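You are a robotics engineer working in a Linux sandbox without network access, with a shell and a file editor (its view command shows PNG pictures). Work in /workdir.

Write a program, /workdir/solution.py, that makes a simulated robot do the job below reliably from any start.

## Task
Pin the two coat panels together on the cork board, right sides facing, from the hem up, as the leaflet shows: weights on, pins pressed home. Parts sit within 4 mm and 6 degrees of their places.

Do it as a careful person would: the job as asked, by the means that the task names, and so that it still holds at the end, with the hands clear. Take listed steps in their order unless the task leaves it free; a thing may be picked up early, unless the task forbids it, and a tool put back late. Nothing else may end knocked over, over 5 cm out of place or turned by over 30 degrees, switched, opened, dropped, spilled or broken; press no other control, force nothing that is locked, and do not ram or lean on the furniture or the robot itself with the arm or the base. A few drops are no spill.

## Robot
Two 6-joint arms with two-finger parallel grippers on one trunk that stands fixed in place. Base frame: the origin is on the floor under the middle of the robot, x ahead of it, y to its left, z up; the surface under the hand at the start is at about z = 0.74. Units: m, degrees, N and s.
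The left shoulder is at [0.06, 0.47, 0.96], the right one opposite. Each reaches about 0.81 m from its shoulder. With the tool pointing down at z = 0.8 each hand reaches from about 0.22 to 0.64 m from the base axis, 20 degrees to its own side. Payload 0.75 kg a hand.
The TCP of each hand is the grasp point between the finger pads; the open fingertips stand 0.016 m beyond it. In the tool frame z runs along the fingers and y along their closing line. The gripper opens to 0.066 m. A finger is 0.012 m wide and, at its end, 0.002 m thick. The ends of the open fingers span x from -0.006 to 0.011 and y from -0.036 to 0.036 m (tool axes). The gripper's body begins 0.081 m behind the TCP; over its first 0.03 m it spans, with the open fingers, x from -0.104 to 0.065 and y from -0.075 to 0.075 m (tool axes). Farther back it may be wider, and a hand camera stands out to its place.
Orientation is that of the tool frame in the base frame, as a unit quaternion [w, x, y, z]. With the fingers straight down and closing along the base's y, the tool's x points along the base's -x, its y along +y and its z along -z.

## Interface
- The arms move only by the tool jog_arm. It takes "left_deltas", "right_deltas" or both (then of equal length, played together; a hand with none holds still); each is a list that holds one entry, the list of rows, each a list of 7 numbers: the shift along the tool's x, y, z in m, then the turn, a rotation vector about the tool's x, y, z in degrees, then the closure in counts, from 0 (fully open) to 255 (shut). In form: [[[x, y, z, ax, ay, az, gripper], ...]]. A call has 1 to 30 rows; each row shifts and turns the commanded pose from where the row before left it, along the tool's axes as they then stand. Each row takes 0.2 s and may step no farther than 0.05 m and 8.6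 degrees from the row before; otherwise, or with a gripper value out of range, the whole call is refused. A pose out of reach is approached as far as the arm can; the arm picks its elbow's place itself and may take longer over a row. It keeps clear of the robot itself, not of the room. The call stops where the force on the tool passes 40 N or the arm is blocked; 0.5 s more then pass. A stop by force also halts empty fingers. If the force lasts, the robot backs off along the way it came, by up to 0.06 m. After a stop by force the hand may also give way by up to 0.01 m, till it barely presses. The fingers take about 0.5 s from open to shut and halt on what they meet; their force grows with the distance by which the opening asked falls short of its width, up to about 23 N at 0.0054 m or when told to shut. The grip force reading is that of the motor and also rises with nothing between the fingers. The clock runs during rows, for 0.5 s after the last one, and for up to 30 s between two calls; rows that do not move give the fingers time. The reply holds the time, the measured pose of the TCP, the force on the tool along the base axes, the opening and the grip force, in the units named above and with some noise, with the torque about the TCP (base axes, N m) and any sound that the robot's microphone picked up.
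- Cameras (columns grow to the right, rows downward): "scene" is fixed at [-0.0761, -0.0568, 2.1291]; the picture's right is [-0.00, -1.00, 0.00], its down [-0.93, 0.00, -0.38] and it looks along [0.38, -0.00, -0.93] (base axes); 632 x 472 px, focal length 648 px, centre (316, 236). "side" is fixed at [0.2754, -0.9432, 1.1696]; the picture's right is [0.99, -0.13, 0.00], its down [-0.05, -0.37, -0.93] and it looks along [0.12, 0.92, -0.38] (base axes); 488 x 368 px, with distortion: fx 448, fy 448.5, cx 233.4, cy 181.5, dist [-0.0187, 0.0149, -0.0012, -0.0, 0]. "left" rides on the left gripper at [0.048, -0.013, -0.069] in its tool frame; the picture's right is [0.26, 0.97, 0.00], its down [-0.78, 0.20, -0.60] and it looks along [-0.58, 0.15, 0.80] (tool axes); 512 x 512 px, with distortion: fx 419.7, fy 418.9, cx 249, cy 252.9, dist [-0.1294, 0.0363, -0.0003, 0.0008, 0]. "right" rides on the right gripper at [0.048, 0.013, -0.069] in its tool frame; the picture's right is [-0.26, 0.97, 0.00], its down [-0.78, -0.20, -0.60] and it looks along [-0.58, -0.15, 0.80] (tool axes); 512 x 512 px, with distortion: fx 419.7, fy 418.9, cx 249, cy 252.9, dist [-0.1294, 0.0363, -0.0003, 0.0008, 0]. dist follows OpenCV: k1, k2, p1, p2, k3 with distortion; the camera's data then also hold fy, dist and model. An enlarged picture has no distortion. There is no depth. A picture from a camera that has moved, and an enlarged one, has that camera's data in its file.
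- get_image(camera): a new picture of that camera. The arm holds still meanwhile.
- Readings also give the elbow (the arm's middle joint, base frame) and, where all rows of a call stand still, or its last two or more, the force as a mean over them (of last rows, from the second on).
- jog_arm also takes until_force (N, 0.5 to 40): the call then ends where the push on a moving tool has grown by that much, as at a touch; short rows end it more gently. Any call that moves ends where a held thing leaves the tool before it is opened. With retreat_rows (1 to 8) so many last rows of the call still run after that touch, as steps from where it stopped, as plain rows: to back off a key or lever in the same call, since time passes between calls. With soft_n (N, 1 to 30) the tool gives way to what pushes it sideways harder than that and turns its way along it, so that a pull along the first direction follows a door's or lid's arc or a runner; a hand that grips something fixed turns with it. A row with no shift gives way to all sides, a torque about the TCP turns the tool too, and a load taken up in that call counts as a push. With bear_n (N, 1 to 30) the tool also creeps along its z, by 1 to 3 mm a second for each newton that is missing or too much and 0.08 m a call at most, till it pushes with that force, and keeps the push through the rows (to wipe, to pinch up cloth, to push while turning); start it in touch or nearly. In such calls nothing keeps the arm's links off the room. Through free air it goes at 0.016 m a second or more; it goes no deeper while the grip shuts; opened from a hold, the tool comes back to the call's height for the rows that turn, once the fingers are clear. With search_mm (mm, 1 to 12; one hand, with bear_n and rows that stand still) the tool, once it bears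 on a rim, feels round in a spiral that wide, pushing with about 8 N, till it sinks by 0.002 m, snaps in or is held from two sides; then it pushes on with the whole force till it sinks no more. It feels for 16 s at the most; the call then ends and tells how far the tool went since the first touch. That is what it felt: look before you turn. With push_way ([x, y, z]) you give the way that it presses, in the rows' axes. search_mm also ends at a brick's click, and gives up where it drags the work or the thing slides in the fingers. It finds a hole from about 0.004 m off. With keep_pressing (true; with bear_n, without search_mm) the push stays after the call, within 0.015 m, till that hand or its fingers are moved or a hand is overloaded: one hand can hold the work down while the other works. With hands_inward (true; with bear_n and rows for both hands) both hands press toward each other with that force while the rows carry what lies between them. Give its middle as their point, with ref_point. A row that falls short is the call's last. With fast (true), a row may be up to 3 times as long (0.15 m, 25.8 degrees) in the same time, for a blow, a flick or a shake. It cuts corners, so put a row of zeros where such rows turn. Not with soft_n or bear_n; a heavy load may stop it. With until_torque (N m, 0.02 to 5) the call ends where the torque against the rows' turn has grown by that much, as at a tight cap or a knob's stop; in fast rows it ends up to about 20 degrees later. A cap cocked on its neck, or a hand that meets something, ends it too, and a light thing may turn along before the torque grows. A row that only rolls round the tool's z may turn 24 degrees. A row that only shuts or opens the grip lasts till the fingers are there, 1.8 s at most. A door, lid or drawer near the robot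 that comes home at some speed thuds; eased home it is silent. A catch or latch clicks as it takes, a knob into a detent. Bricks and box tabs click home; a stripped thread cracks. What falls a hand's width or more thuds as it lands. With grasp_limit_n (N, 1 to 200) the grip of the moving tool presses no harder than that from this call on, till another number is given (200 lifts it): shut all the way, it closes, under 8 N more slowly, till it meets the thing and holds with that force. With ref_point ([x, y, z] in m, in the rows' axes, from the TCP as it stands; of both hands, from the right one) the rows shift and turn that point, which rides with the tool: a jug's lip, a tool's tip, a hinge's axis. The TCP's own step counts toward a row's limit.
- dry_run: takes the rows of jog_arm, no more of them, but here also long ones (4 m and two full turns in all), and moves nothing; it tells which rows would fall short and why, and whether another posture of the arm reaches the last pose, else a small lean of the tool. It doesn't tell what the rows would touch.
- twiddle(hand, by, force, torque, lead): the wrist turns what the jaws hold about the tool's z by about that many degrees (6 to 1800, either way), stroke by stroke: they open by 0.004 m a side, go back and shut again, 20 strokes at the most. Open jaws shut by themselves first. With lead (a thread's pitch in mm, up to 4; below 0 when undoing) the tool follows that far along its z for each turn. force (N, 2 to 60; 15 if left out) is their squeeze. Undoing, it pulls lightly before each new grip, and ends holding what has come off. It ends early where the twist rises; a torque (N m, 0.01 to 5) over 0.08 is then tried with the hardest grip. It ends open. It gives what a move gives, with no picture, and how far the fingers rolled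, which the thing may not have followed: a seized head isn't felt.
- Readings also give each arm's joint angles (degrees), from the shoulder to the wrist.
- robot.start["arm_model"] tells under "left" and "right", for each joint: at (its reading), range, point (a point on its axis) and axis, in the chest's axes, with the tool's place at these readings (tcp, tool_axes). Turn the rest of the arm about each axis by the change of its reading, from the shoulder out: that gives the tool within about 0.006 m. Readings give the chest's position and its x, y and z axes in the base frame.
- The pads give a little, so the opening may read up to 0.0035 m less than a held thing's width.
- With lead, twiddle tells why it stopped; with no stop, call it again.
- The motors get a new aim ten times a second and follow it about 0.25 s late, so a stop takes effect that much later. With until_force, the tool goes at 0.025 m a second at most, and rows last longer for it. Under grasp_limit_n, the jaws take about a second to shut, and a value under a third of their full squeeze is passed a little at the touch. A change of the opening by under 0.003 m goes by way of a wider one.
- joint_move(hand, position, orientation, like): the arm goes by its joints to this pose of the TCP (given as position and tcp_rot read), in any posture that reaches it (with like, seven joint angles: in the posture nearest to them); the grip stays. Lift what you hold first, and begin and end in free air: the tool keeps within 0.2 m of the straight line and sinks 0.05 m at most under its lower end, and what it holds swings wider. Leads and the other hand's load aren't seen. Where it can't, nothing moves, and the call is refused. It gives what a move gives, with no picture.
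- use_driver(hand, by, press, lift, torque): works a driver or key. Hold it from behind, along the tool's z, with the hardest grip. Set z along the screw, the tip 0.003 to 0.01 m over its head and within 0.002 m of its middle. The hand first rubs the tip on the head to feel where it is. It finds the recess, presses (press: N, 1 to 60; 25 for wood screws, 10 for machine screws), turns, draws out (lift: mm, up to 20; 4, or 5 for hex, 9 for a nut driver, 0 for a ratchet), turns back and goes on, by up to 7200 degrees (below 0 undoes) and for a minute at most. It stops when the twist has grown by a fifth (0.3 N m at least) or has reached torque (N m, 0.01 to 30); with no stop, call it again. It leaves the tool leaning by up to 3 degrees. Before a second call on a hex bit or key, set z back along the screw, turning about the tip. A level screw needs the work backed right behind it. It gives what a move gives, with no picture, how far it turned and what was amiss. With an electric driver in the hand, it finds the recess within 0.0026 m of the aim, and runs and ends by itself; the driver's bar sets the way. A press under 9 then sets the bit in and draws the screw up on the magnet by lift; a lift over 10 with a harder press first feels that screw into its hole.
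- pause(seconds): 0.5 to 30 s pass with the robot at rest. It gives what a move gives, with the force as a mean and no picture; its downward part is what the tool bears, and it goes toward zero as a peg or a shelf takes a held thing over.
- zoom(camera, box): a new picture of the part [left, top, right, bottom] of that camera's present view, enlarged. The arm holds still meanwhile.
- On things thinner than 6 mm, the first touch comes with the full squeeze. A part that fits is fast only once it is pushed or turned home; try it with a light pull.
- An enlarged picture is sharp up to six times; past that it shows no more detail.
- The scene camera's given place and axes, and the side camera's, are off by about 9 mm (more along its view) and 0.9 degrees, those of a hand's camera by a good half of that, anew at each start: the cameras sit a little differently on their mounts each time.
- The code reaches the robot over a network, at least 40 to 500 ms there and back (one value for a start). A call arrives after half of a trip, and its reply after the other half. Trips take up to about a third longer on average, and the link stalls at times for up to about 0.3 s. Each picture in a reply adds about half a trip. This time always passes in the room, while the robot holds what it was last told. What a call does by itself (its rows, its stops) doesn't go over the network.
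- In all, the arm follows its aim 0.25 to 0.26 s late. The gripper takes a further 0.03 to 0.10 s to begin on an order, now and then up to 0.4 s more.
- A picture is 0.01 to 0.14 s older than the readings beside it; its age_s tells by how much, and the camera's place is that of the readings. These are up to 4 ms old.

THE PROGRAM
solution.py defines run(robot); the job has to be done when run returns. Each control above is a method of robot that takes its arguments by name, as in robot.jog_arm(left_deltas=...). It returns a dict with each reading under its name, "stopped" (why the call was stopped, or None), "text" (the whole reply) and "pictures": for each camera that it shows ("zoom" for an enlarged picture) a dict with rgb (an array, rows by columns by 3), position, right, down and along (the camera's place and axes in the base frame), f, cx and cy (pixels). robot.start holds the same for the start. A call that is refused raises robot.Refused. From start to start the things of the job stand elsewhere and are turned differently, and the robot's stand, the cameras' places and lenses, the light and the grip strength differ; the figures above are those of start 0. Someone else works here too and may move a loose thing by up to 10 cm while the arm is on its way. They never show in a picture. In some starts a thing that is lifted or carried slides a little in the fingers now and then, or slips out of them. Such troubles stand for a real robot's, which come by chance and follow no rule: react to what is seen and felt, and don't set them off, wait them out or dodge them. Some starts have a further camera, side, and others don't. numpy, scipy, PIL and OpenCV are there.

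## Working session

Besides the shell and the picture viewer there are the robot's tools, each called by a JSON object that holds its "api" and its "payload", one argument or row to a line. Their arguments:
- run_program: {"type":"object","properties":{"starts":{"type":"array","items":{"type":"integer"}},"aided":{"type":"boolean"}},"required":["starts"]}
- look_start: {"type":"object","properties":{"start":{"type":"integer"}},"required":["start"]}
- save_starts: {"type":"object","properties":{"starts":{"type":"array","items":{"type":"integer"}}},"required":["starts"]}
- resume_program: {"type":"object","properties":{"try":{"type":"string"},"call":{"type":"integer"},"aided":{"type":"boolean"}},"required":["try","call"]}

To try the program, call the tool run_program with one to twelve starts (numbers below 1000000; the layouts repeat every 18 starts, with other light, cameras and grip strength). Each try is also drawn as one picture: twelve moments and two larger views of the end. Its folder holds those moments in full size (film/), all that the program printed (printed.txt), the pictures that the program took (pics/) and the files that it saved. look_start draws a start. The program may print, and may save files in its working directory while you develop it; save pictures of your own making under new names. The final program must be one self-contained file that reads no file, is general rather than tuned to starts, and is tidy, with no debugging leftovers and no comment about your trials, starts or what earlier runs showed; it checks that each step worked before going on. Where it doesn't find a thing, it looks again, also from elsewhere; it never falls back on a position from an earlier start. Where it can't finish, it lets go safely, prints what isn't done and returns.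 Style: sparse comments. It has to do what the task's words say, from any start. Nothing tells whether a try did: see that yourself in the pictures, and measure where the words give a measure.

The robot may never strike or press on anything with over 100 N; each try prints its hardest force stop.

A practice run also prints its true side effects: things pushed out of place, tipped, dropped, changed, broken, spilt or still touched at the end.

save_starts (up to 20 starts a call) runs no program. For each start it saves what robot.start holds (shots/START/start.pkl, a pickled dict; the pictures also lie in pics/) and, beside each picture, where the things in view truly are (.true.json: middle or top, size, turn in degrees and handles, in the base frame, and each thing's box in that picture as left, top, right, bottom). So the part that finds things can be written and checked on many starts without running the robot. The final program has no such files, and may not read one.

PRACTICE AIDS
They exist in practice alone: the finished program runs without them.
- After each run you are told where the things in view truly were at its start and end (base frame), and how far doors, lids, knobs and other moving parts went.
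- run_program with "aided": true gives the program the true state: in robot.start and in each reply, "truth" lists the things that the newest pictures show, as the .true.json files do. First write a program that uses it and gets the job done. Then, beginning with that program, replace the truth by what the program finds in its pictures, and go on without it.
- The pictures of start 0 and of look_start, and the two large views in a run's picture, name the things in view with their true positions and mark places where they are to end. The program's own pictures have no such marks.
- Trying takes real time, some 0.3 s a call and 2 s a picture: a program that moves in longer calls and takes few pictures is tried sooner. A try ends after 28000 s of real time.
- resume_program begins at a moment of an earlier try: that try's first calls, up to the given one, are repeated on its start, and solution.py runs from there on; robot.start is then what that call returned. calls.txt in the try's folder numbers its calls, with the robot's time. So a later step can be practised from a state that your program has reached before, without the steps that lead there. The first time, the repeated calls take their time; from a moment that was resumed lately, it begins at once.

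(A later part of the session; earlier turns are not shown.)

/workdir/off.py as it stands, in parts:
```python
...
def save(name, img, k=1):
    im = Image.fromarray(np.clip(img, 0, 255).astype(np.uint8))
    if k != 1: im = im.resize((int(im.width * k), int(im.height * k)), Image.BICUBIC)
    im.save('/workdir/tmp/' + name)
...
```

```bash
cd /workdir && sed -n 666,676p runs/060_start113/calls.txt | xargs; ls runs/060_start113/film; grep -h NOTE runs/060_*/log.txt | grep -v snap | sed -E 's/^\[[0-9 \/]+\]//' | sort | uniq -c | sort -rn | head -5; grep -E "NOTE" runs/060_start113/log.txt | tail -3; python3 - <<'EOF'
from PIL import Image
import glob
f=sorted(glob.glob('/workdir/runs/060_start113/film/*'))[5]; im=Image.open(f); print(f,im.size)
w,h=im.size; im.crop((int(w*.35),int(h*.3),int(w*.85),int(h*.85))).resize((800,660),Image.BICUBIC).save('/workdir/tmp/m.png')
EOF
for r in 123 122 119; do for n in $(grep "FAILURE" runs/060_start$r/log.txt | grep -v weight | sed -E 's/^\[([0-9]+).*/\1/'); do echo == $r; W=140 ./R 060_start$r $((n-9)) $n "fix|seen|board|dump|TRUTH|starts|RAISED|shown|wide|narrow"; done; done
```

```text
666 1428.3 s jog_arm 667 1428.4 s zoom 668 1431.0 s jog_arm 669 1432.6 s jog_arm 670 1435.0 s jog_arm 671 1437.6 s jog_arm 672 1438.8 s jog_arm 673 1440.9 s joint_move 674 1441.0 s zoom 675 1443.0 s get_image 676 1444.5 s jog_arm
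00_0s.png
01_149s.png
02_297s.png
03_661s.png
04_1073s.png
05_1443s.png
06_1932s.png
07_2287s.png
08_2596s.png
09_2865s.png
10_3134s.png
11_3337s.png
[565 3246/366] NOTE jog_arm ['heard: snap']
[601 3495/388] NOTE jog_arm ['heard: snap']
[647 3722/408] NOTE jog_arm ['heard: snap']
/workdir/runs/060_start113/film/05_1443s.png (640, 400)
== 123
604 PIN 8 [0.17 0.93 -0.08] [-0.42 -0.3]
604 STEP 15 set pin 8 True clock 1285.9
604 cheapest get hold of a red pin 5.324
604 restage right red pin [239.7 -275.2 -3.5] [90. -0.9 -0.9] to [0. -200. 5.5] [80.9 46.7 46.7] hold [3.5 17.8 -0.] [0. -127.3 127.3]
605 cheapest get there with the right hand 0.589
610 inspect red pin [239.66 -275.24 -3.5] now [-0.02 -0.39 -0.] 1.729
611 r miss [-0.2 -0.2 0.7] 0.1 F [0 0 0] o 23.8
612 r miss [-0.3 0.6 -0.8] 0.2 F [1 0 0] o 23.8
613 FAILURE the right hand missed the red pin 
== 122
285 cheapest set a white pin 0.41
285 fetch right white pin 0.41 tilt 49.0 h -0.473
286 cheapest get there with the right hand 0.146
288 inspect white pin [36.98 -292.36 24.] now [0.13 -0.13 -0.03] 4.416
289 r miss [0.2 0.3 -0.4] 0.2 F [1 0 -1] o 17.3
290 r miss [-0.5 0.9 -0.8] 0.4 F [0 1 -1] o 17.3
291 r miss [0.6 -1.2 -0.5] 0.4 F [1 0 0] o 17.3
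292 FAILURE the right hand missed the white pin 
== 119
284 inspect white pin [56.22 -415.54 5.5] now [-0.01 0.06 0.] 0.99
285 r miss [-1.2 -0.3 -1.3] 0.4 F [-3 -1 -2] o 17.8
286 r miss [-0.7 -0.1 -0.4] 0.3 F [-2 -1 -2] o 17.8
287 r miss [-0.7 -0.3 0.1] 0.4 F [-3 -1 1] o 9.6
289 held [-0.2 0.3 -1.6] [1.1 16. -0.1] 0.01
289 FAILURE there is no way to set the white pin 
```

View /workdir/tmp/m.png

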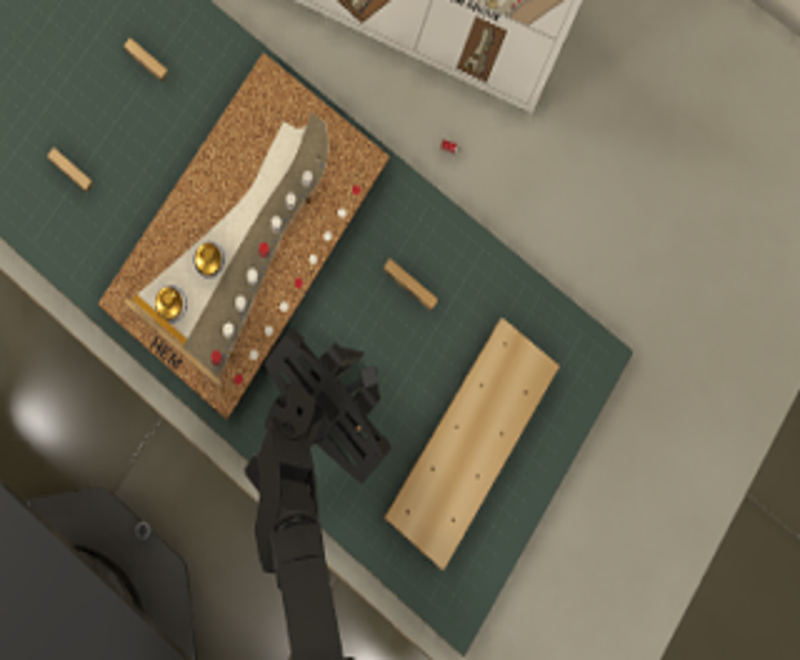

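```bash
cd /workdir && wc -l src/*.py && cat src/a_geom.py src/b_kit.py src/c_arm.py
```

```text
   265 src/a_geom.py
    58 src/b_kit.py
   381 src/c_arm.py
   379 src/d_vision.py
    73 src/dbg.py
    65 src/e_room.py
   238 src/e_turned.py
   162 src/f_job.py
   296 src/g_panels.py
   355 src/h_things.py
   202 src/i_pins.py
  2474 total
"""Pins two coat panels together on the cork board, following the leaflet."""
from contextlib import suppress
from functools import cached_property, partial
from itertools import product

import cv2
import numpy as np
from scipy import ndimage
from scipy.optimize import linprog
from scipy.spatial.transform import Rotation

X, Y, Z = np.eye(3)
DOWN = np.diag([-1.0, 1.0, -1.0])


# ---------------------------------------------------------------- geometry

def mm(*values):
    return np.array(values, float) / 1000


def norm(v):
    return np.linalg.norm(v, axis=-1)


def unit(v):
    return v / np.maximum(norm(v), 1e-12)[..., None]


def wrap(degrees):
    return (degrees + 180) % 360 - 180


def heading(v):
    return np.degrees(np.arctan2(v[1], v[0]))


def angle(a, b):
    return np.degrees(np.arccos(np.clip(unit(a) @ unit(b), -1, 1)))


def spin(vector):
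    return cv2.Rodrigues(np.array(vector, float))[0]


def turn_of(matrix):
    return Rotation.from_matrix(matrix[:3, :3]).as_rotvec()


def rot(axis, degrees):
    return spin(np.radians(degrees) * axis)


def swing(a, b):
    """The shortest rotation that takes direction a to direction b."""
    return rot(unit(np.cross(a, b)), angle(a, b))


def frame(position=(0, 0, 0), rotation=np.eye(3)):
    pose = np.eye(4)
    pose[:3, :3], pose[:3, 3] = rotation, position
    return pose


def inv(pose):
    return frame(-pose[:3, :3].T @ pose[:3, 3], pose[:3, :3].T)


def apply(pose, points):
    return np.asarray(points, float) @ pose[:3, :3].T + pose[:3, 3]


def shifted(pose, by):
    return frame(pose[:3, 3] + by, pose[:3, :3])


def twisted(pose, twist):
    return frame(pose[:3, 3] + twist[:3], spin(twist[3:]) @ pose[:3, :3])


def twist_between(a, b):
    return np.r_[b[:3, 3] - a[:3, 3], turn_of(b[:3, :3] @ a[:3, :3].T)]


def placing(point, at, rotation):
    """The pose with this rotation that puts its own point at a given place."""
    return frame(at - rotation @ point, rotation)


def lean(yaw, tilt=0):
    """Tool axes with the fingers tilted from the vertical toward the heading yaw."""
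    return rot(Z, yaw) @ rot(Y, -tilt) @ DOWN


def lift(points, z=0.0):
    points = np.asarray(points, float)
    return np.concatenate([points[..., :2], np.broadcast_to(z, points.shape[:-1])[..., None]], -1)


def crossing(eye, point, other_eye, other_point):
    """The place on one line of sight that comes nearest to another."""
    ray, other = unit(point - eye), unit(other_point - other_eye)
    parallax = np.cross(other, ray)
    return point + ray * (parallax @ np.cross(other, other_point - point)) / (parallax @ parallax + 0.03)


def cheapest(options, what):
    """The option with the lowest finite cost, which comes first in each."""
    best = min(options, key=lambda option: option[0], default=(np.inf,))
    if not np.isfinite(best[0]):
        raise Failure(f"there is no way to {what}")
    log('   cheapest', what, best[0])  # DBG
    return best[1:]


def ranked(options):
    return sorted((option for option in options if np.isfinite(option[0])), key=lambda option: option[0])


def rectangle(x0, x1, y0, y1):
    return np.array([[x0, y0], [x1, y0], [x1, y1], [x0, y1]], float)


def walk(polygon, step):
    """Points along an anticlockwise polygon, with their outward normals."""
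    edges = np.roll(polygon, -1, 0) - polygon
    ends = np.cumsum(norm(edges))
    s = np.arange(step / 2, ends[-1], step)
    i = np.searchsorted(ends, s)
    along = unit(edges)[i]
    points = polygon[i] + edges[i] - along * (ends[i] - s)[:, None]
    return lift(points), lift(np.c_[along[:, 1], -along[:, 0]])


def outside(polygon, points):
    """Signed distance of points from a polygon, positive outside."""
    contour = (polygon * 1000).astype(np.float32)
    return np.array([-cv2.pointPolygonTest(contour, (float(p[0] * 1000), float(p[1] * 1000)), True)
                     for p in np.atleast_2d(points)]) / 1000


# ---------------------------------------------------------------- pictures

class View:
    """A picture with its lens; pose is the best estimate of where the camera was."""

    def __init__(self, picture, gains=np.ones(3)):
        self.rgb = np.minimum(picture["rgb"] * gains, 255 * gains.min()).astype(np.float32)
        self.soft = blur(self.rgb, 0.8)
        self.size = np.array(self.rgb.shape[1::-1])
        self.f = np.array([picture["f"], picture.get("fy", picture["f"])], float)
        self.c = np.array([picture["cx"], picture["cy"]], float) - 0.5
        self.dist = np.array(picture.get("dist", np.zeros(5)), float)
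        u, _, vt = np.linalg.svd(np.c_[picture["right"], picture["down"], picture["along"]])
        self.given = frame(picture["position"], u @ vt)
        self.pose = self.given
        self.hidden = []
        self.grains = {}

    def bend(self, xy):
        k1, k2, p1, p2, k3 = self.dist
        x, y = xy[..., 0], xy[..., 1]
        r2 = np.minimum(x * x + y * y, 1.5)
        k = 1 + r2 * (k1 + r2 * (k2 + r2 * k3))
        return np.stack([x * k + 2 * p1 * x * y + p2 * (r2 + 2 * x * x),
                         y * k + p1 * (r2 + 2 * y * y) + 2 * p2 * x * y], -1)

    def project(self, points, pose=None):
        local = apply(inv(self.pose if pose is None else pose), points)
        xy = np.clip(local[..., :2] / np.maximum(local[..., 2:], 1e-6), -4, 4)
        return (self.bend(xy) if self.dist.any() else xy) * self.f + self.c

    def rays(self, pixels):
        seen = xy = (np.asarray(pixels, float) - self.c) / self.f
        for _ in range(8 if self.dist.any() else 0):
            xy = xy + seen - self.bend(xy)
        return unit(lift(xy, 1.0)) @ self.pose[:3, :3].T

    def ground(self, pixels, z):
        rays, eye = self.rays(pixels), self.pose[:3, 3]
        return eye + rays * ((z - eye[2]) / rays[..., 2:])

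    def shows(self, pixels, margin=2):
        return ((pixels >= margin) & (pixels <= self.size - 1 - margin)).all(-1)

    @cached_property
    def mask(self):
        mask = np.ones(self.rgb.shape[:2], np.float32)
        for piece in self.hidden:
            cv2.fillConvexPoly(mask, cv2.convexHull(self.project(piece).round().astype(np.int32)), 0)
        return cv2.erode(mask, np.ones((7, 7)))

    def clear(self, pixels):
        """Whether pixels lie in the picture and are not covered by the robot."""
        return self.shows(pixels) & (sample(self.mask, pixels) > 0.5)

    def grain(self, sigma):
        level = max(round(3 * np.log2(sigma)), -1)
        if level not in self.grains:
            self.grains[level] = grain(self.rgb, 2 ** (level / 3))
        return self.grains[level]

    def pixel_size(self, points):
        return norm(points - self.pose[:3, 3]) / self.f[0]


def zoom_box(view, pixels, least):
    low, high = pixels.min(0), pixels.max(0)
    size = view.size * np.clip(((high - low) / view.size).max(), least / view.size[0], 0.98)
    corner = np.clip((low + high - size) / 2, 0, view.size - size)
    return [*corner, *(corner + size)]


def sample(image, pixels):
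    flat = np.asarray(pixels, np.float32).reshape(-1, pixels.shape[-2], 2)
    values = cv2.remap(image, flat, None, cv2.INTER_LINEAR, borderMode=cv2.BORDER_REPLICATE)
    return values.reshape(pixels.shape[:-1] + image.shape[2:])


def blur(image, sigma):
    return cv2.GaussianBlur(image, (0, 0), sigma)


def greenness(rgb):
    return (rgb[..., 1] - rgb[..., 0]) / (rgb[..., 1] + rgb[..., 0] + 10)


def greenest(rgb):
    """The colour of the greenest large patch of a picture."""
    colours = blur(np.asarray(rgb, np.float32), 2)[::4, ::4]
    green = greenness(colours)
    return np.median(colours[green > np.percentile(green, 98) - 0.035], 0)


def grain(rgb, sigma):
    """The direction of edges as a double-angle vector, whose length nears 1 where they are clear."""
    level = np.log(blur(rgb, sigma) + 30)
    a, b = (cv2.Sobel(level, -1, *order) * sigma / 8 for order in ((1, 0), (0, 1)))
    power = (a * a + b * b).sum(2, keepdims=True)
    return np.dstack([(a * a - b * b).sum(2), 2 * (a * b).sum(2)]) / (power + 0.04 * np.sqrt(power) + 2e-4)


def doubled(directions):
    a, b = np.moveaxis(unit(directions), -1, 0)
    return np.stack([a * a - b * b, 2 * a * b], -1).astype(np.float32)


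def peaks(profiles):
    """Sub-sample place and height of the maximum of each row."""
    i = profiles[:, 1:-1].argmax(1) + 1
    a, b, c = (profiles[np.arange(len(i)), i + k] for k in (-1, 0, 1))
    return i + np.clip((a - c) / (2 * np.minimum(a - 2 * b + c, -1e-9)), -1, 1), b


def fit(residuals, x, sigma, centre=0.0, rounds=6, scale=2.0):
    """Robust Gauss-Newton with a Gaussian prior. Returns the fit, its residuals and covariance."""
    x, sigma = np.array(x, float), np.asarray(sigma, float)
    for k in range(rounds):
        r = residuals(x)
        jacobian = np.array([(residuals(x + step * 1e-4) - r) / 1e-4 for step in np.diag(sigma)]).T
        width = max(scale, 3 * np.median(abs(r))) if len(r) and k < rounds - 2 else scale
        weighted = jacobian.T / (1 + (r / width) ** 2)
        covariance = np.linalg.inv(weighted @ jacobian + np.eye(len(x)))
        x = x - sigma * (covariance @ (weighted @ r + (x - centre) / sigma))
    return x, residuals(x), covariance * np.outer(sigma, sigma)


# ---------------------------------------------------------------- the kit
# The working frame lies on the mat's middle, x from hem to neck. The board's frame lies on its
# cork; a panel's frame is the board's once the panel is in place, at half its thickness.

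MAT_ABOVE_FLOOR, TABLE, CORK, THICK = 0.749, -0.009, 0.016, 0.002
MAT, MAT_COLOUR = rectangle(-0.18, 0.18, -0.44, 0.44), np.array([72.5, 85, 72.5])
WORK_AREA = MAT[0] - 0.05, MAT[2] + (0.08, 0.06)
WIDER_AREA = MAT[0] - (0.15, 0.17), MAT[2] + 0.17
LEAFLET = rectangle(0.21, 0.6, -0.21, 0.33)
GRID = 0.02
BLOCK, BLOCK_TOP = rectangle(-0.13, 0.11, -0.3755, -0.2955), 0.015
RESTS, REST_TOP = [rectangle(x - 0.006, x + 0.006, *y) for x in (-0.075, 0.075)
                   for y in ((-0.225, -0.155), (0.178, 0.245))], 0.014
STAGES = mm((0, -200), (0, -160), (-130, -190), (-135, -130), (-30, -130), (0, -250), (0, 160), (-135, 135))
BOARD = rectangle(-0.165, 0.165, -0.095, 0.095)
RAIL, RAIL_TOP = rectangle(-0.1465, -0.1405, -0.07, 0.07), 0.008
STOPS, STOP_RADIUS = mm((-112, -63.3), (68, -43)), 0.003
HOLES = np.c_[np.linspace(-0.1258, 0.1122, 9),
              mm(-50.7, -46.2, -41.6, -36.7, -31.5, -27.8, -27.7, -30.1, -26.2), np.zeros(9)]
HOLE_RADIUS = 0.00208
DOTS = HOLES * X - 0.0826 * Y
RINGS = mm((-114.8, 25.2, 0), (-51.8, 16.2, 0))
PIN_COLOURS = ["red", "white", "white", "white", "red", "white", "white", "white", "red"]

HEM, HEM_BAND, GYRATION = -0.14, -0.132, 0.085
WRONG_SIDE = np.array([0.665, 0.596, 0.45])
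SEAM_EDGE = [(-140, -64.2), (-120, -60.8), (-66, -52.4), (-8, -42.5), (8, -40.2), (21, -38.8),
             (34, -38), (45, -38.1), (66, -39.3), (83, -41.2), (93, -41.3), (101, -40.4),
             (109, -38.4), (116, -35.6), (123, -32), (128.3, -28.5), (133.3, -24.5), (146, -11.8)]
WIDE = mm(*SEAM_EDGE, (146, 2), (128, 6), (120, 14), (118, 30), (79, 25.6), (46, 20.6), (33, 20.8),
          (16.6, 22.8), (-8.4, 28.2), (-51.6, 40), (-89, 50.8), (-140, 66.2))
NARROW = mm(*SEAM_EDGE, (146, 8.1), (125, 4.3), (103.4, -2.1), (91, -3.9), (81, -4.5), (61, -4.3),
            (48, -3.3), (23, -3.1), (-7, -3.9), (-46.6, -5.9), (-140, -11.7))


def circle(centre, radius, count=12):
    a = np.arange(count) * 2 * np.pi / count
    return np.asarray(centre)[:2] + radius * np.c_[np.cos(a), np.sin(a)]


def rims(centres, radius, count):
    """Points on circles, with normals toward their middles."""
    points = np.concatenate([lift(circle(c, radius, count)) for c in centres])
    return points, np.tile(-lift(circle((0, 0), 1, count)), (len(centres), 1))


class Failure(Exception):
    """A step that could not be done."""


class Surprise(Failure):
    """A thing that lies otherwise than it seemed from afar."""


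class Miss(Failure):
    """A pin that did not enter its hole."""


# ---------------------------------------------------------------- arms

UPPER_ARM, FOREARM, HAND, CRANK = 0.30595, 0.2999, 0.1997, 11.25
LOW = np.array([-170, -95, 20, -170, -100, -172.0])
HIGH = np.array([170, 69.5, 160, 170, 123, 172.0])
SLOW_STEP = np.array([4, 2, 3, 7, 7, 7])
RUN_UP = np.array([0.2, 0.5, 0.2, 0.6, 0.6, 0.6])
STIFFNESS = np.array([4.6, 4.6, 4.6, 0.8, 0.8, 0.8])
FULL_OPENING = 0.0661
TIP = mm(3.5, 0, 16.3)
TIP_CORNERS = mm((-1.5, 0, 16.3), (8.5, 0, 16.3))
FINGER_END = np.array([corner + back * np.array([spread, 0, -1]) + side * (0.0015 + 0.29 * back) * Y
                       for corner, spread in zip(TIP_CORNERS, (-0.22, 0.22))
                       for back in np.arange(0, 0.005, 0.0003) for side in (-1, 1)]
                      + [point + side * 0.0015 * Y for point in np.linspace(*TIP_CORNERS, 30) for side in (-1, 1)])
BENCH_EDGE, BENCH_TOP = 0.135, -0.12


def chain(q):
    """Tool pose, joint places and joint axes, seen from the shoulder."""
    waist = rot(Z, q[0])
    elbow = waist @ rot(Y, q[1] + CRANK)[:, 2] * UPPER_ARM
    forearm = waist @ rot(Y, q[1] + q[2]) @ rot(Z, q[3])
    wrist = elbow + forearm[:, 2] * FOREARM
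    tool = forearm @ rot(Y, q[4]) @ rot(Z, q[5])
    places = np.array([np.zeros(3), np.zeros(3), elbow, wrist, wrist, wrist])
    axes = np.array([Z, waist[:, 1], waist[:, 1], forearm[:, 2], forearm[:, 1], tool[:, 2]])
    return frame(wrist + tool[:, 2] * HAND, tool), places, axes


def jacobian(q, point=np.zeros(3)):
    pose, places, axes = chain(q)
    return pose, np.r_[np.cross(axes, apply(pose, point) - places).T, axes.T]


def joints_near(q, pose, rounds=5, damping=0.004):
    """Damped inverse kinematics, which keeps the wrist calm where its axes line up."""
    weights = np.array([1, 1, 1, 0.1, 0.1, 0.1])
    for _ in range(rounds):
        at, j = jacobian(q)
        j = j * weights[:, None]
        error = twist_between(at, pose) * weights
        q = q + np.degrees(np.linalg.solve(j.T @ j + damping ** 2 * np.eye(6), j.T @ error))
    return q


def postures(pose):
    """The elbow-up joint angles within range that give this pose."""
    wrist = pose[:3, 3] - pose[:3, 2] * HAND
    d = norm(wrist)
    if not 0.1 < d < UPPER_ARM + FOREARM:
        return []
    bend = np.degrees(np.arccos((d * d - UPPER_ARM ** 2 - FOREARM ** 2) / (2 * UPPER_ARM * FOREARM)))
    upper = angle(wrist, Z) - np.degrees(np.arccos((d * d + UPPER_ARM ** 2 - FOREARM ** 2) / (2 * d * UPPER_ARM)))
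    m = (rot(Z, heading(wrist)) @ rot(Y, upper + bend)).T @ pose[:3, :3]
    q = np.array([heading(wrist), upper - CRANK, bend + CRANK,
                  heading(m[:, 2]), angle(m[:, 2], Z), heading((-m[2, 0], m[2, 1]))])
    flipped = wrap(q * (1, 1, 1, 1, -1, 1) + (0, 0, 0, 180, 0, 180))
    return [p for p in (q, flipped) if (p > LOW).all() and (p < HIGH).all()]


def strain(q):
    """Grows toward the joints' limits and toward a stretched arm."""
    room = np.minimum(q - LOW, HIGH - q)
    if room.min() < 0:
        return np.inf
    tight = np.maximum(1 - room / (20, 8, 20, 20, 15, 15), 0)
    return 2 * tight @ tight + 1 / (room.min() + 0.01) + (q[3] / 120) ** 2 + (q[5] / 400) ** 2


def hand_points(opening):
    """Points on the outside of the fingers, and on the rest of the hand."""
    backs = mm(0, 3, 6, 10, 14, 19, 24, 30, 38, 48, 60, 70)
    fingers = [(x, side * (opening / 2 + y), 0.0163 - back)
               for back, bulge in zip(backs, np.interp(backs, mm(10, 19), mm(0, 1.5))) for side in (-1, 1)
               for x in 0.0035 + (0.005 + 0.26 * back + bulge) * np.arange(-1, 2)
               for y in (0.02 * back, min(0.0015 + 0.29 * back + bulge, 0.021))]
    camera = [(x, y, z) for x, z in mm((55, -64), (60, -71), (65, -78)) for y in mm(-24, -12, 0, 12, 24)]
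    rail = [(x, y, z) for x in mm(-24, 24) for y in np.linspace(-0.075, 0.075, 11) for z in mm(-72, -100)]
    mount = [(x, y, z) for x, z in mm((-65, -110), (-85, -102), (-102, -95), (-107, -106), (-112, -117), (-100, -135))
             for y in mm(-23, -12, 0, 12, 23)]
    wrist = [(x, y, z) for x in mm(-30, 30) for y in mm(-35, 35) for z in mm(-130, -170, -220)]
    return np.array(fingers), np.array(camera + rail + mount + wrist)


def reaching(point, rotation, depth, back=0.003):
    """The tool pose with the fingers' ends at a point, their lowest corner depth below it."""
    pose = placing(TIP - back * Z, point, rotation)
    return shifted(pose, Z * (point[2] - depth - apply(pose, TIP_CORNERS)[:, 2].min()))


class Rig:
    """The robot and its newest readings."""

    def __init__(self, robot):
        self.robot = robot
        self.reading = robot.start
        self.snapped = False
        self.snaps = 0  # DBG
        self.mat_colours = {}

    def call(self, control, **arguments):
        reply = getattr(self.robot, control)(**arguments)
        if "clock" in reply:
            self.reading = reply
        heard = "".join(line for line in reply["text"].splitlines() if line.startswith("heard"))
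        self.snaps += ("snap" in heard) - ("pop" in heard)  # DBG
        self.snapped = "snap" in heard or self.snapped and "pop" not in heard
        return reply

    def picture(self, camera, box=None):
        """A picture, balanced by the colour that the mat had in the camera's first ones."""
        colours = self.mat_colours.setdefault(camera, [])
        if box is None:
            picture = self.call("get_image", camera=camera)["pictures"][camera]
            colours.append(greenest(picture["rgb"]))
        else:
            picture = self.call("zoom", camera=camera, box=[int(round(v)) for v in box])["pictures"]["zoom"]
        return View(picture, MAT_COLOUR / np.maximum(np.median(colours[:9], 0), 1))


class Arm:
    """One arm, with its own calibration and with its joints' sag and friction compensated."""

    # stand (shift, turn), joint zeros, camera mount (shift, turn)
    DOUBT = np.r_[0.025, 0.025, 0.004, [0.004] * 3, 0.03, 0.015, 0.015, [0.05] * 3, [0.007] * 3, [0.007] * 3]

    def __init__(self, rig, name):
        self.rig, self.name = rig, name
        self.side = 1 if name == "left" else -1
        self.signs = np.array([-self.side, 1, 1, -self.side, 1, -self.side])
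        start = rig.robot.start
        self.shoulder = frame(np.add(start["chest position"], start["arm_model"][name]["point"][1]))
        self.stand = self.shoulder
        self.lens = View(start["pictures"][name])
        self.mount = inv(self.read_pose()) @ inv(self.shoulder) @ self.lens.given
        self.gaze = self.mount[:3, :3] @ unit(np.array([0, -0.3, 1]))
        self.learnt = np.zeros((2, 6))
        self.aim = self.read_pose()
        self.closure = 0
        self.load, self.berth = np.zeros((0, 3)), None
        self.bias, self.skew = np.zeros(3), np.zeros(3)
        self.cached = None, None
        self.forget()

    def forget(self):
        self.errors, self.spread, self.fixes = np.zeros(18), np.diag(self.DOUBT ** 2), []

    def read(self, what):
        return self.rig.reading[f"{self.name}_{what}"]

    def read_pose(self):
        rotation = Rotation.from_quat(np.roll(self.read("tcp_rot"), -1)).as_matrix()
        return inv(self.shoulder) @ frame(self.read("position"), rotation)

    @property
    def q(self):
        if self.cached[0] is not self.rig.reading:
            rounded = np.delete(self.read("joint angles"), 2) * self.signs
            self.cached = self.rig.reading, joints_near(rounded, self.read_pose(), 1, 0.08)
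        return self.cached[1]

    @property
    def opening(self):
        return self.read("opening")

    @property
    def gripping(self):
        return self.opening > FULL_OPENING * (1 - self.closure / 255) + 0.002

    @property
    def pose(self):
        return self.pose_at(self.q)

    @property
    def base(self):
        return twisted(self.stand, self.errors[:6])

    def pose_at(self, q, errors=None):
        errors = self.errors if errors is None else errors
        return twisted(self.stand, errors[:6]) @ chain(q + np.degrees(errors[6:12]))[0] @ frame(self.skew)

    def camera_at(self, q, errors=None):
        errors = self.errors if errors is None else errors
        return self.pose_at(q, errors) @ shifted(twisted(self.mount, errors[12:]), -self.skew)

    def from_shoulder(self, pose):
        return inv(self.base) @ pose @ frame(-self.skew)

    def bearing(self, point):
        return heading(point - self.stand[:3, 3])

    def solve(self, pose, near=None):
        """Joint angles for a pose, or None if it is out of reach."""
        options = [q - np.degrees(self.errors[6:12]) for q in postures(self.from_shoulder(pose))]
        if near is None:
            return min(options, key=lambda q: abs(q[3]) + 0.3 * abs(q[5]), default=None)
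        return min(options, key=lambda q: norm(q - near), default=None)

    def follow(self, q, pose):
        zeros = np.degrees(self.errors[6:12])
        return joints_near(q + zeros, self.from_shoulder(pose)) - zeros

    def access(self, pose, rise):
        """Strain of a straight approach to a pose, and the posture it starts from."""
        best = np.inf, None
        for q in postures(self.from_shoulder(pose)):
            q = q - np.degrees(self.errors[6:12])
            if abs(q[3]) < 125:
                above = self.follow(q, shifted(pose, rise))
                miss = twist_between(self.pose_at(above), shifted(pose, rise))
                cost = max(strain(q), strain(above)) + (abs(above - q).max() / 30) ** 2
                if norm(miss[:3]) < 0.003 and norm(miss[3:]) < 0.05 and cost < best[0]:
                    best = cost, above
        return best

    def line(self, q, goal, step):
        """Joint angles along the straight line from posture q to a pose."""
        start = self.pose_at(q)
        twist = twist_between(start, goal)
        count = int(max(norm(twist[:3]) / step, norm(twist[3:]) / min(0.1, 8 * step))) + 1
        path = []
        for k in range(1, count + 1):
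            q = self.follow(q, twisted(start, twist * k / count))
            path.append(q)
        return path

    def photo(self, around=None, least=90):
        """A picture from the hand, enlarged on the given points if there are any."""
        box = None
        if around is not None:
            box = zoom_box(self.lens, self.lens.project(around, self.camera_at(self.q)), least)
        view = self.rig.picture(self.name, box)
        q = joints_near(self.q, inv(self.shoulder) @ view.given @ inv(self.mount), 1, 0.08)
        self.cached = self.rig.reading, q
        view.pose, view.hidden = self.camera_at(q), self.silhouettes()[:2]
        return view

    def silhouettes(self):
        """Corners of convex pieces that cover the fingers, the hand and the arm."""
        q, pose = self.q, self.pose
        fingers, rest = hand_points(self.opening)
        pieces = [fingers[side * fingers[:, 1] >= 0] for side in (-1, 1)]
        pieces += [rest[:15], rest[15:59], rest[59:89], rest[89:]]
        joints = apply(self.base, chain(q + np.degrees(self.errors[6:12]))[1])
        ball = 0.055 * np.r_[np.eye(3), -np.eye(3)]
        return [apply(pose, p) for p in pieces] + [np.r_[joints[i] + ball, joints[i + 1] + ball] for i in (1, 2)]

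    def calibrate(self, view, covariance):
        """Takes in one sighting of the hand camera's true pose."""
        floor = np.diag([0.00015] * 3 + [0.0005] * 3) ** 2
        self.fixes.append((self.q, view.pose, np.linalg.inv(np.linalg.cholesky(covariance + floor))))

        def residuals(errors):
            return np.concatenate([w @ twist_between(self.camera_at(at, errors), pose) for at, pose, w in self.fixes])

        self.errors, misfit, self.spread = fit(residuals, self.errors, self.DOUBT, rounds=4, scale=4)
        return misfit

    def doubt_at(self, q):
        """How far off the calibration may be in this posture, in m."""
        pose = self.camera_at(q)
        j = np.array([twist_between(pose, self.camera_at(q, self.errors + e * 1e-5)) for e in np.eye(18)]).T
        j = j * 1e5 * np.array([1, 1, 1, 0.1, 0.1, 0.1])[:, None]
        return np.sqrt(np.trace(j @ self.spread @ j.T))

    def lead(self, q, way):
        """What to add to the joints' aim so that they come to rest at q, moving this way."""
        pose, places, axes = chain(q)
        lever = (np.cross(pose[:3, 3] - 0.15 * pose[:3, 2] - places, -Z) * axes).sum(1)
        sag = lever * (0, 0, 0, 11, 11, 0)
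        rising = np.array([0.18, 0.9 - 2.3 * lever[1], 0.28, 0.2, 0.23, 0.28]) + self.learnt[0]
        falling = np.array([-0.18, -0.45 - 4.85 * lever[1], -0.7, -0.2, -0.27, -0.28]) + self.learnt[1]
        return (rising + falling) / 2 + way * (rising - falling) / 2 - sag

    def learn(self, goal, way, moved, gain):
        miss = np.clip(goal - self.q, -0.8, 0.8) * (abs(goal - self.q)[:3].max() < 1.5)
        if abs(goal[4]) < 15:
            miss[[3, 5]] = 0
        for row, sign in enumerate((1, -1)):
            self.learnt[row] += gain * miss * ((way * sign > 0.9) & moved)
        self.learnt = np.clip(self.learnt, -1.2, 1.2)

    def drive(self, aim, like):
        pose = self.shoulder @ aim
        try:
            if not self.rig.call("joint_move", hand=self.name, position=pose[:3, 3].tolist(),
                                 orientation=np.roll(Rotation.from_matrix(pose[:3, :3]).as_quat(), 1).tolist(),
                                 like=np.insert(like * self.signs, 2, 0).tolist())["stopped"]:
                self.aim = aim
                return
            log('   at', self.q, 'to', like, self.read('force'))  # DBG
            self.aim = self.read_pose()
        except self.rig.robot.Refused:
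            pass
        start, end = joints_near(self.q, self.aim), joints_near(like, aim)
        arrived = self.send(np.linspace(start, end, 2 + int((abs(end - start) / SLOW_STEP).max()))[1:])
        if not arrived or norm((self.read_pose() - aim)[:3, 3]) > 0.06:
            raise Failure(f"the {self.name} arm was stopped")

    def jump(self, q):
        """A move by the joints, through free air."""
        before = self.q
        way = np.tanh(10 * (q - before))
        aim = np.clip(q + self.lead(q, way), LOW - 2, HIGH + 0.3)
        self.drive(chain(aim)[0], aim)
        self.learn(q, way, abs(q - before) > 4, 0.2)

    def rest(self):
        """Unloads the joints' friction, so that the arm does not creep on."""
        self.send([self.q + self.lead(self.q, 0)])

    def poise(self, pose):
        """Comes to a pose with the joints that take the tool down already bearing that way."""
        q = self.follow(self.q, pose)
        step = self.follow(q, shifted(pose, -0.005 * Z)) - q
        way, needed = np.where(step < 0, -1, 1), abs(step) > 0.025
        back, there = q - way * RUN_UP + self.lead(q, -way), q + self.lead(q, way)
        above = there - way * RUN_UP * np.eye(6)[1]
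        self.send([back, back, (back + above) / 2, above, above, (above + there) / 2, there,
                   q + self.lead(q, way * needed)])
        return way * needed

    def sink(self, poses, forces, way):
        """Goes on down through poses, leaning on the tool with a vertical force at each."""
        aims, q = [], self.q
        for pose, force in zip(poses, forces):
            q = self.follow(q, pose)
            aims.append(q + self.lead(q, way) - jacobian(q, TIP)[1][2] * force / STIFFNESS)
        return self.send(aims + aims[-1:])

    def send(self, aims):
        """Plays aims for the joints as rows; tells whether they all ran."""
        rows = []
        for before, aim in zip([self.q, *aims], aims):
            start = self.aim
            twist = twist_between(start, chain(np.clip(aim, LOW - 2, HIGH + 0.3))[0])
            count = int(max(norm(twist[:3]) / 0.048, norm(twist[3:]) / 0.145, abs(aim - before)[3] / SLOW_STEP[3])) + 1
            for part in range(1, count + 1):
                pose = twisted(start, twist * part / count)
                step = inv(self.aim) @ pose
                rows.append([*step[:3, 3].tolist(), *np.degrees(turn_of(step)).tolist(), self.closure])
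                self.aim = pose
        return self.play(rows)

    def play(self, rows):
        for first in range(0, len(rows), 30):
            if self.rig.call("jog_arm", **{f"{self.name}_deltas": [rows[first:first + 30]]})["stopped"]:
                self.aim = self.read_pose()
                return False
        return True

    def glide(self, *goals, step=0.012, free=True):
        """Straight moves through poses, ending with the joints' friction unloaded."""
        aims, q, way = [], self.q, np.zeros(6)
        for goal in goals:
            path = self.line(q, goal, step)
            for ahead in path:
                turned = np.clip((ahead - q) * len(path) / 0.04, -1, 1) ** 3
                if len(path) > 1 and abs(turned - way)[:3].max() > 0.7:
                    aims.append(q + self.lead(q, 0.9 * turned))
                q, way = ahead, turned
                aims.append(q + self.lead(q, way))
        done = self.send(aims + [aims[-1], q + self.lead(q, 0)])
        if done and free:
            self.learn(q, way, True, 0.25)
        return done

    def grip(self, opening, rows=1):
        shares = np.linspace(self.opening, np.clip(opening, 0, FULL_OPENING), rows + 1)[1:] / FULL_OPENING
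        closures = [round(255 * (1 - share)) for share in np.clip(shares, 0, 1).tolist()]
        if closures[-1] != self.closure:
            self.closure = closures[-1]
            self.play([[0] * 6 + [closure] for closure in closures])
        return self.opening

    def release(self, slack):
        self.grip(self.opening + slack, 4)
        self.load, self.berth = self.load[:0], None
```

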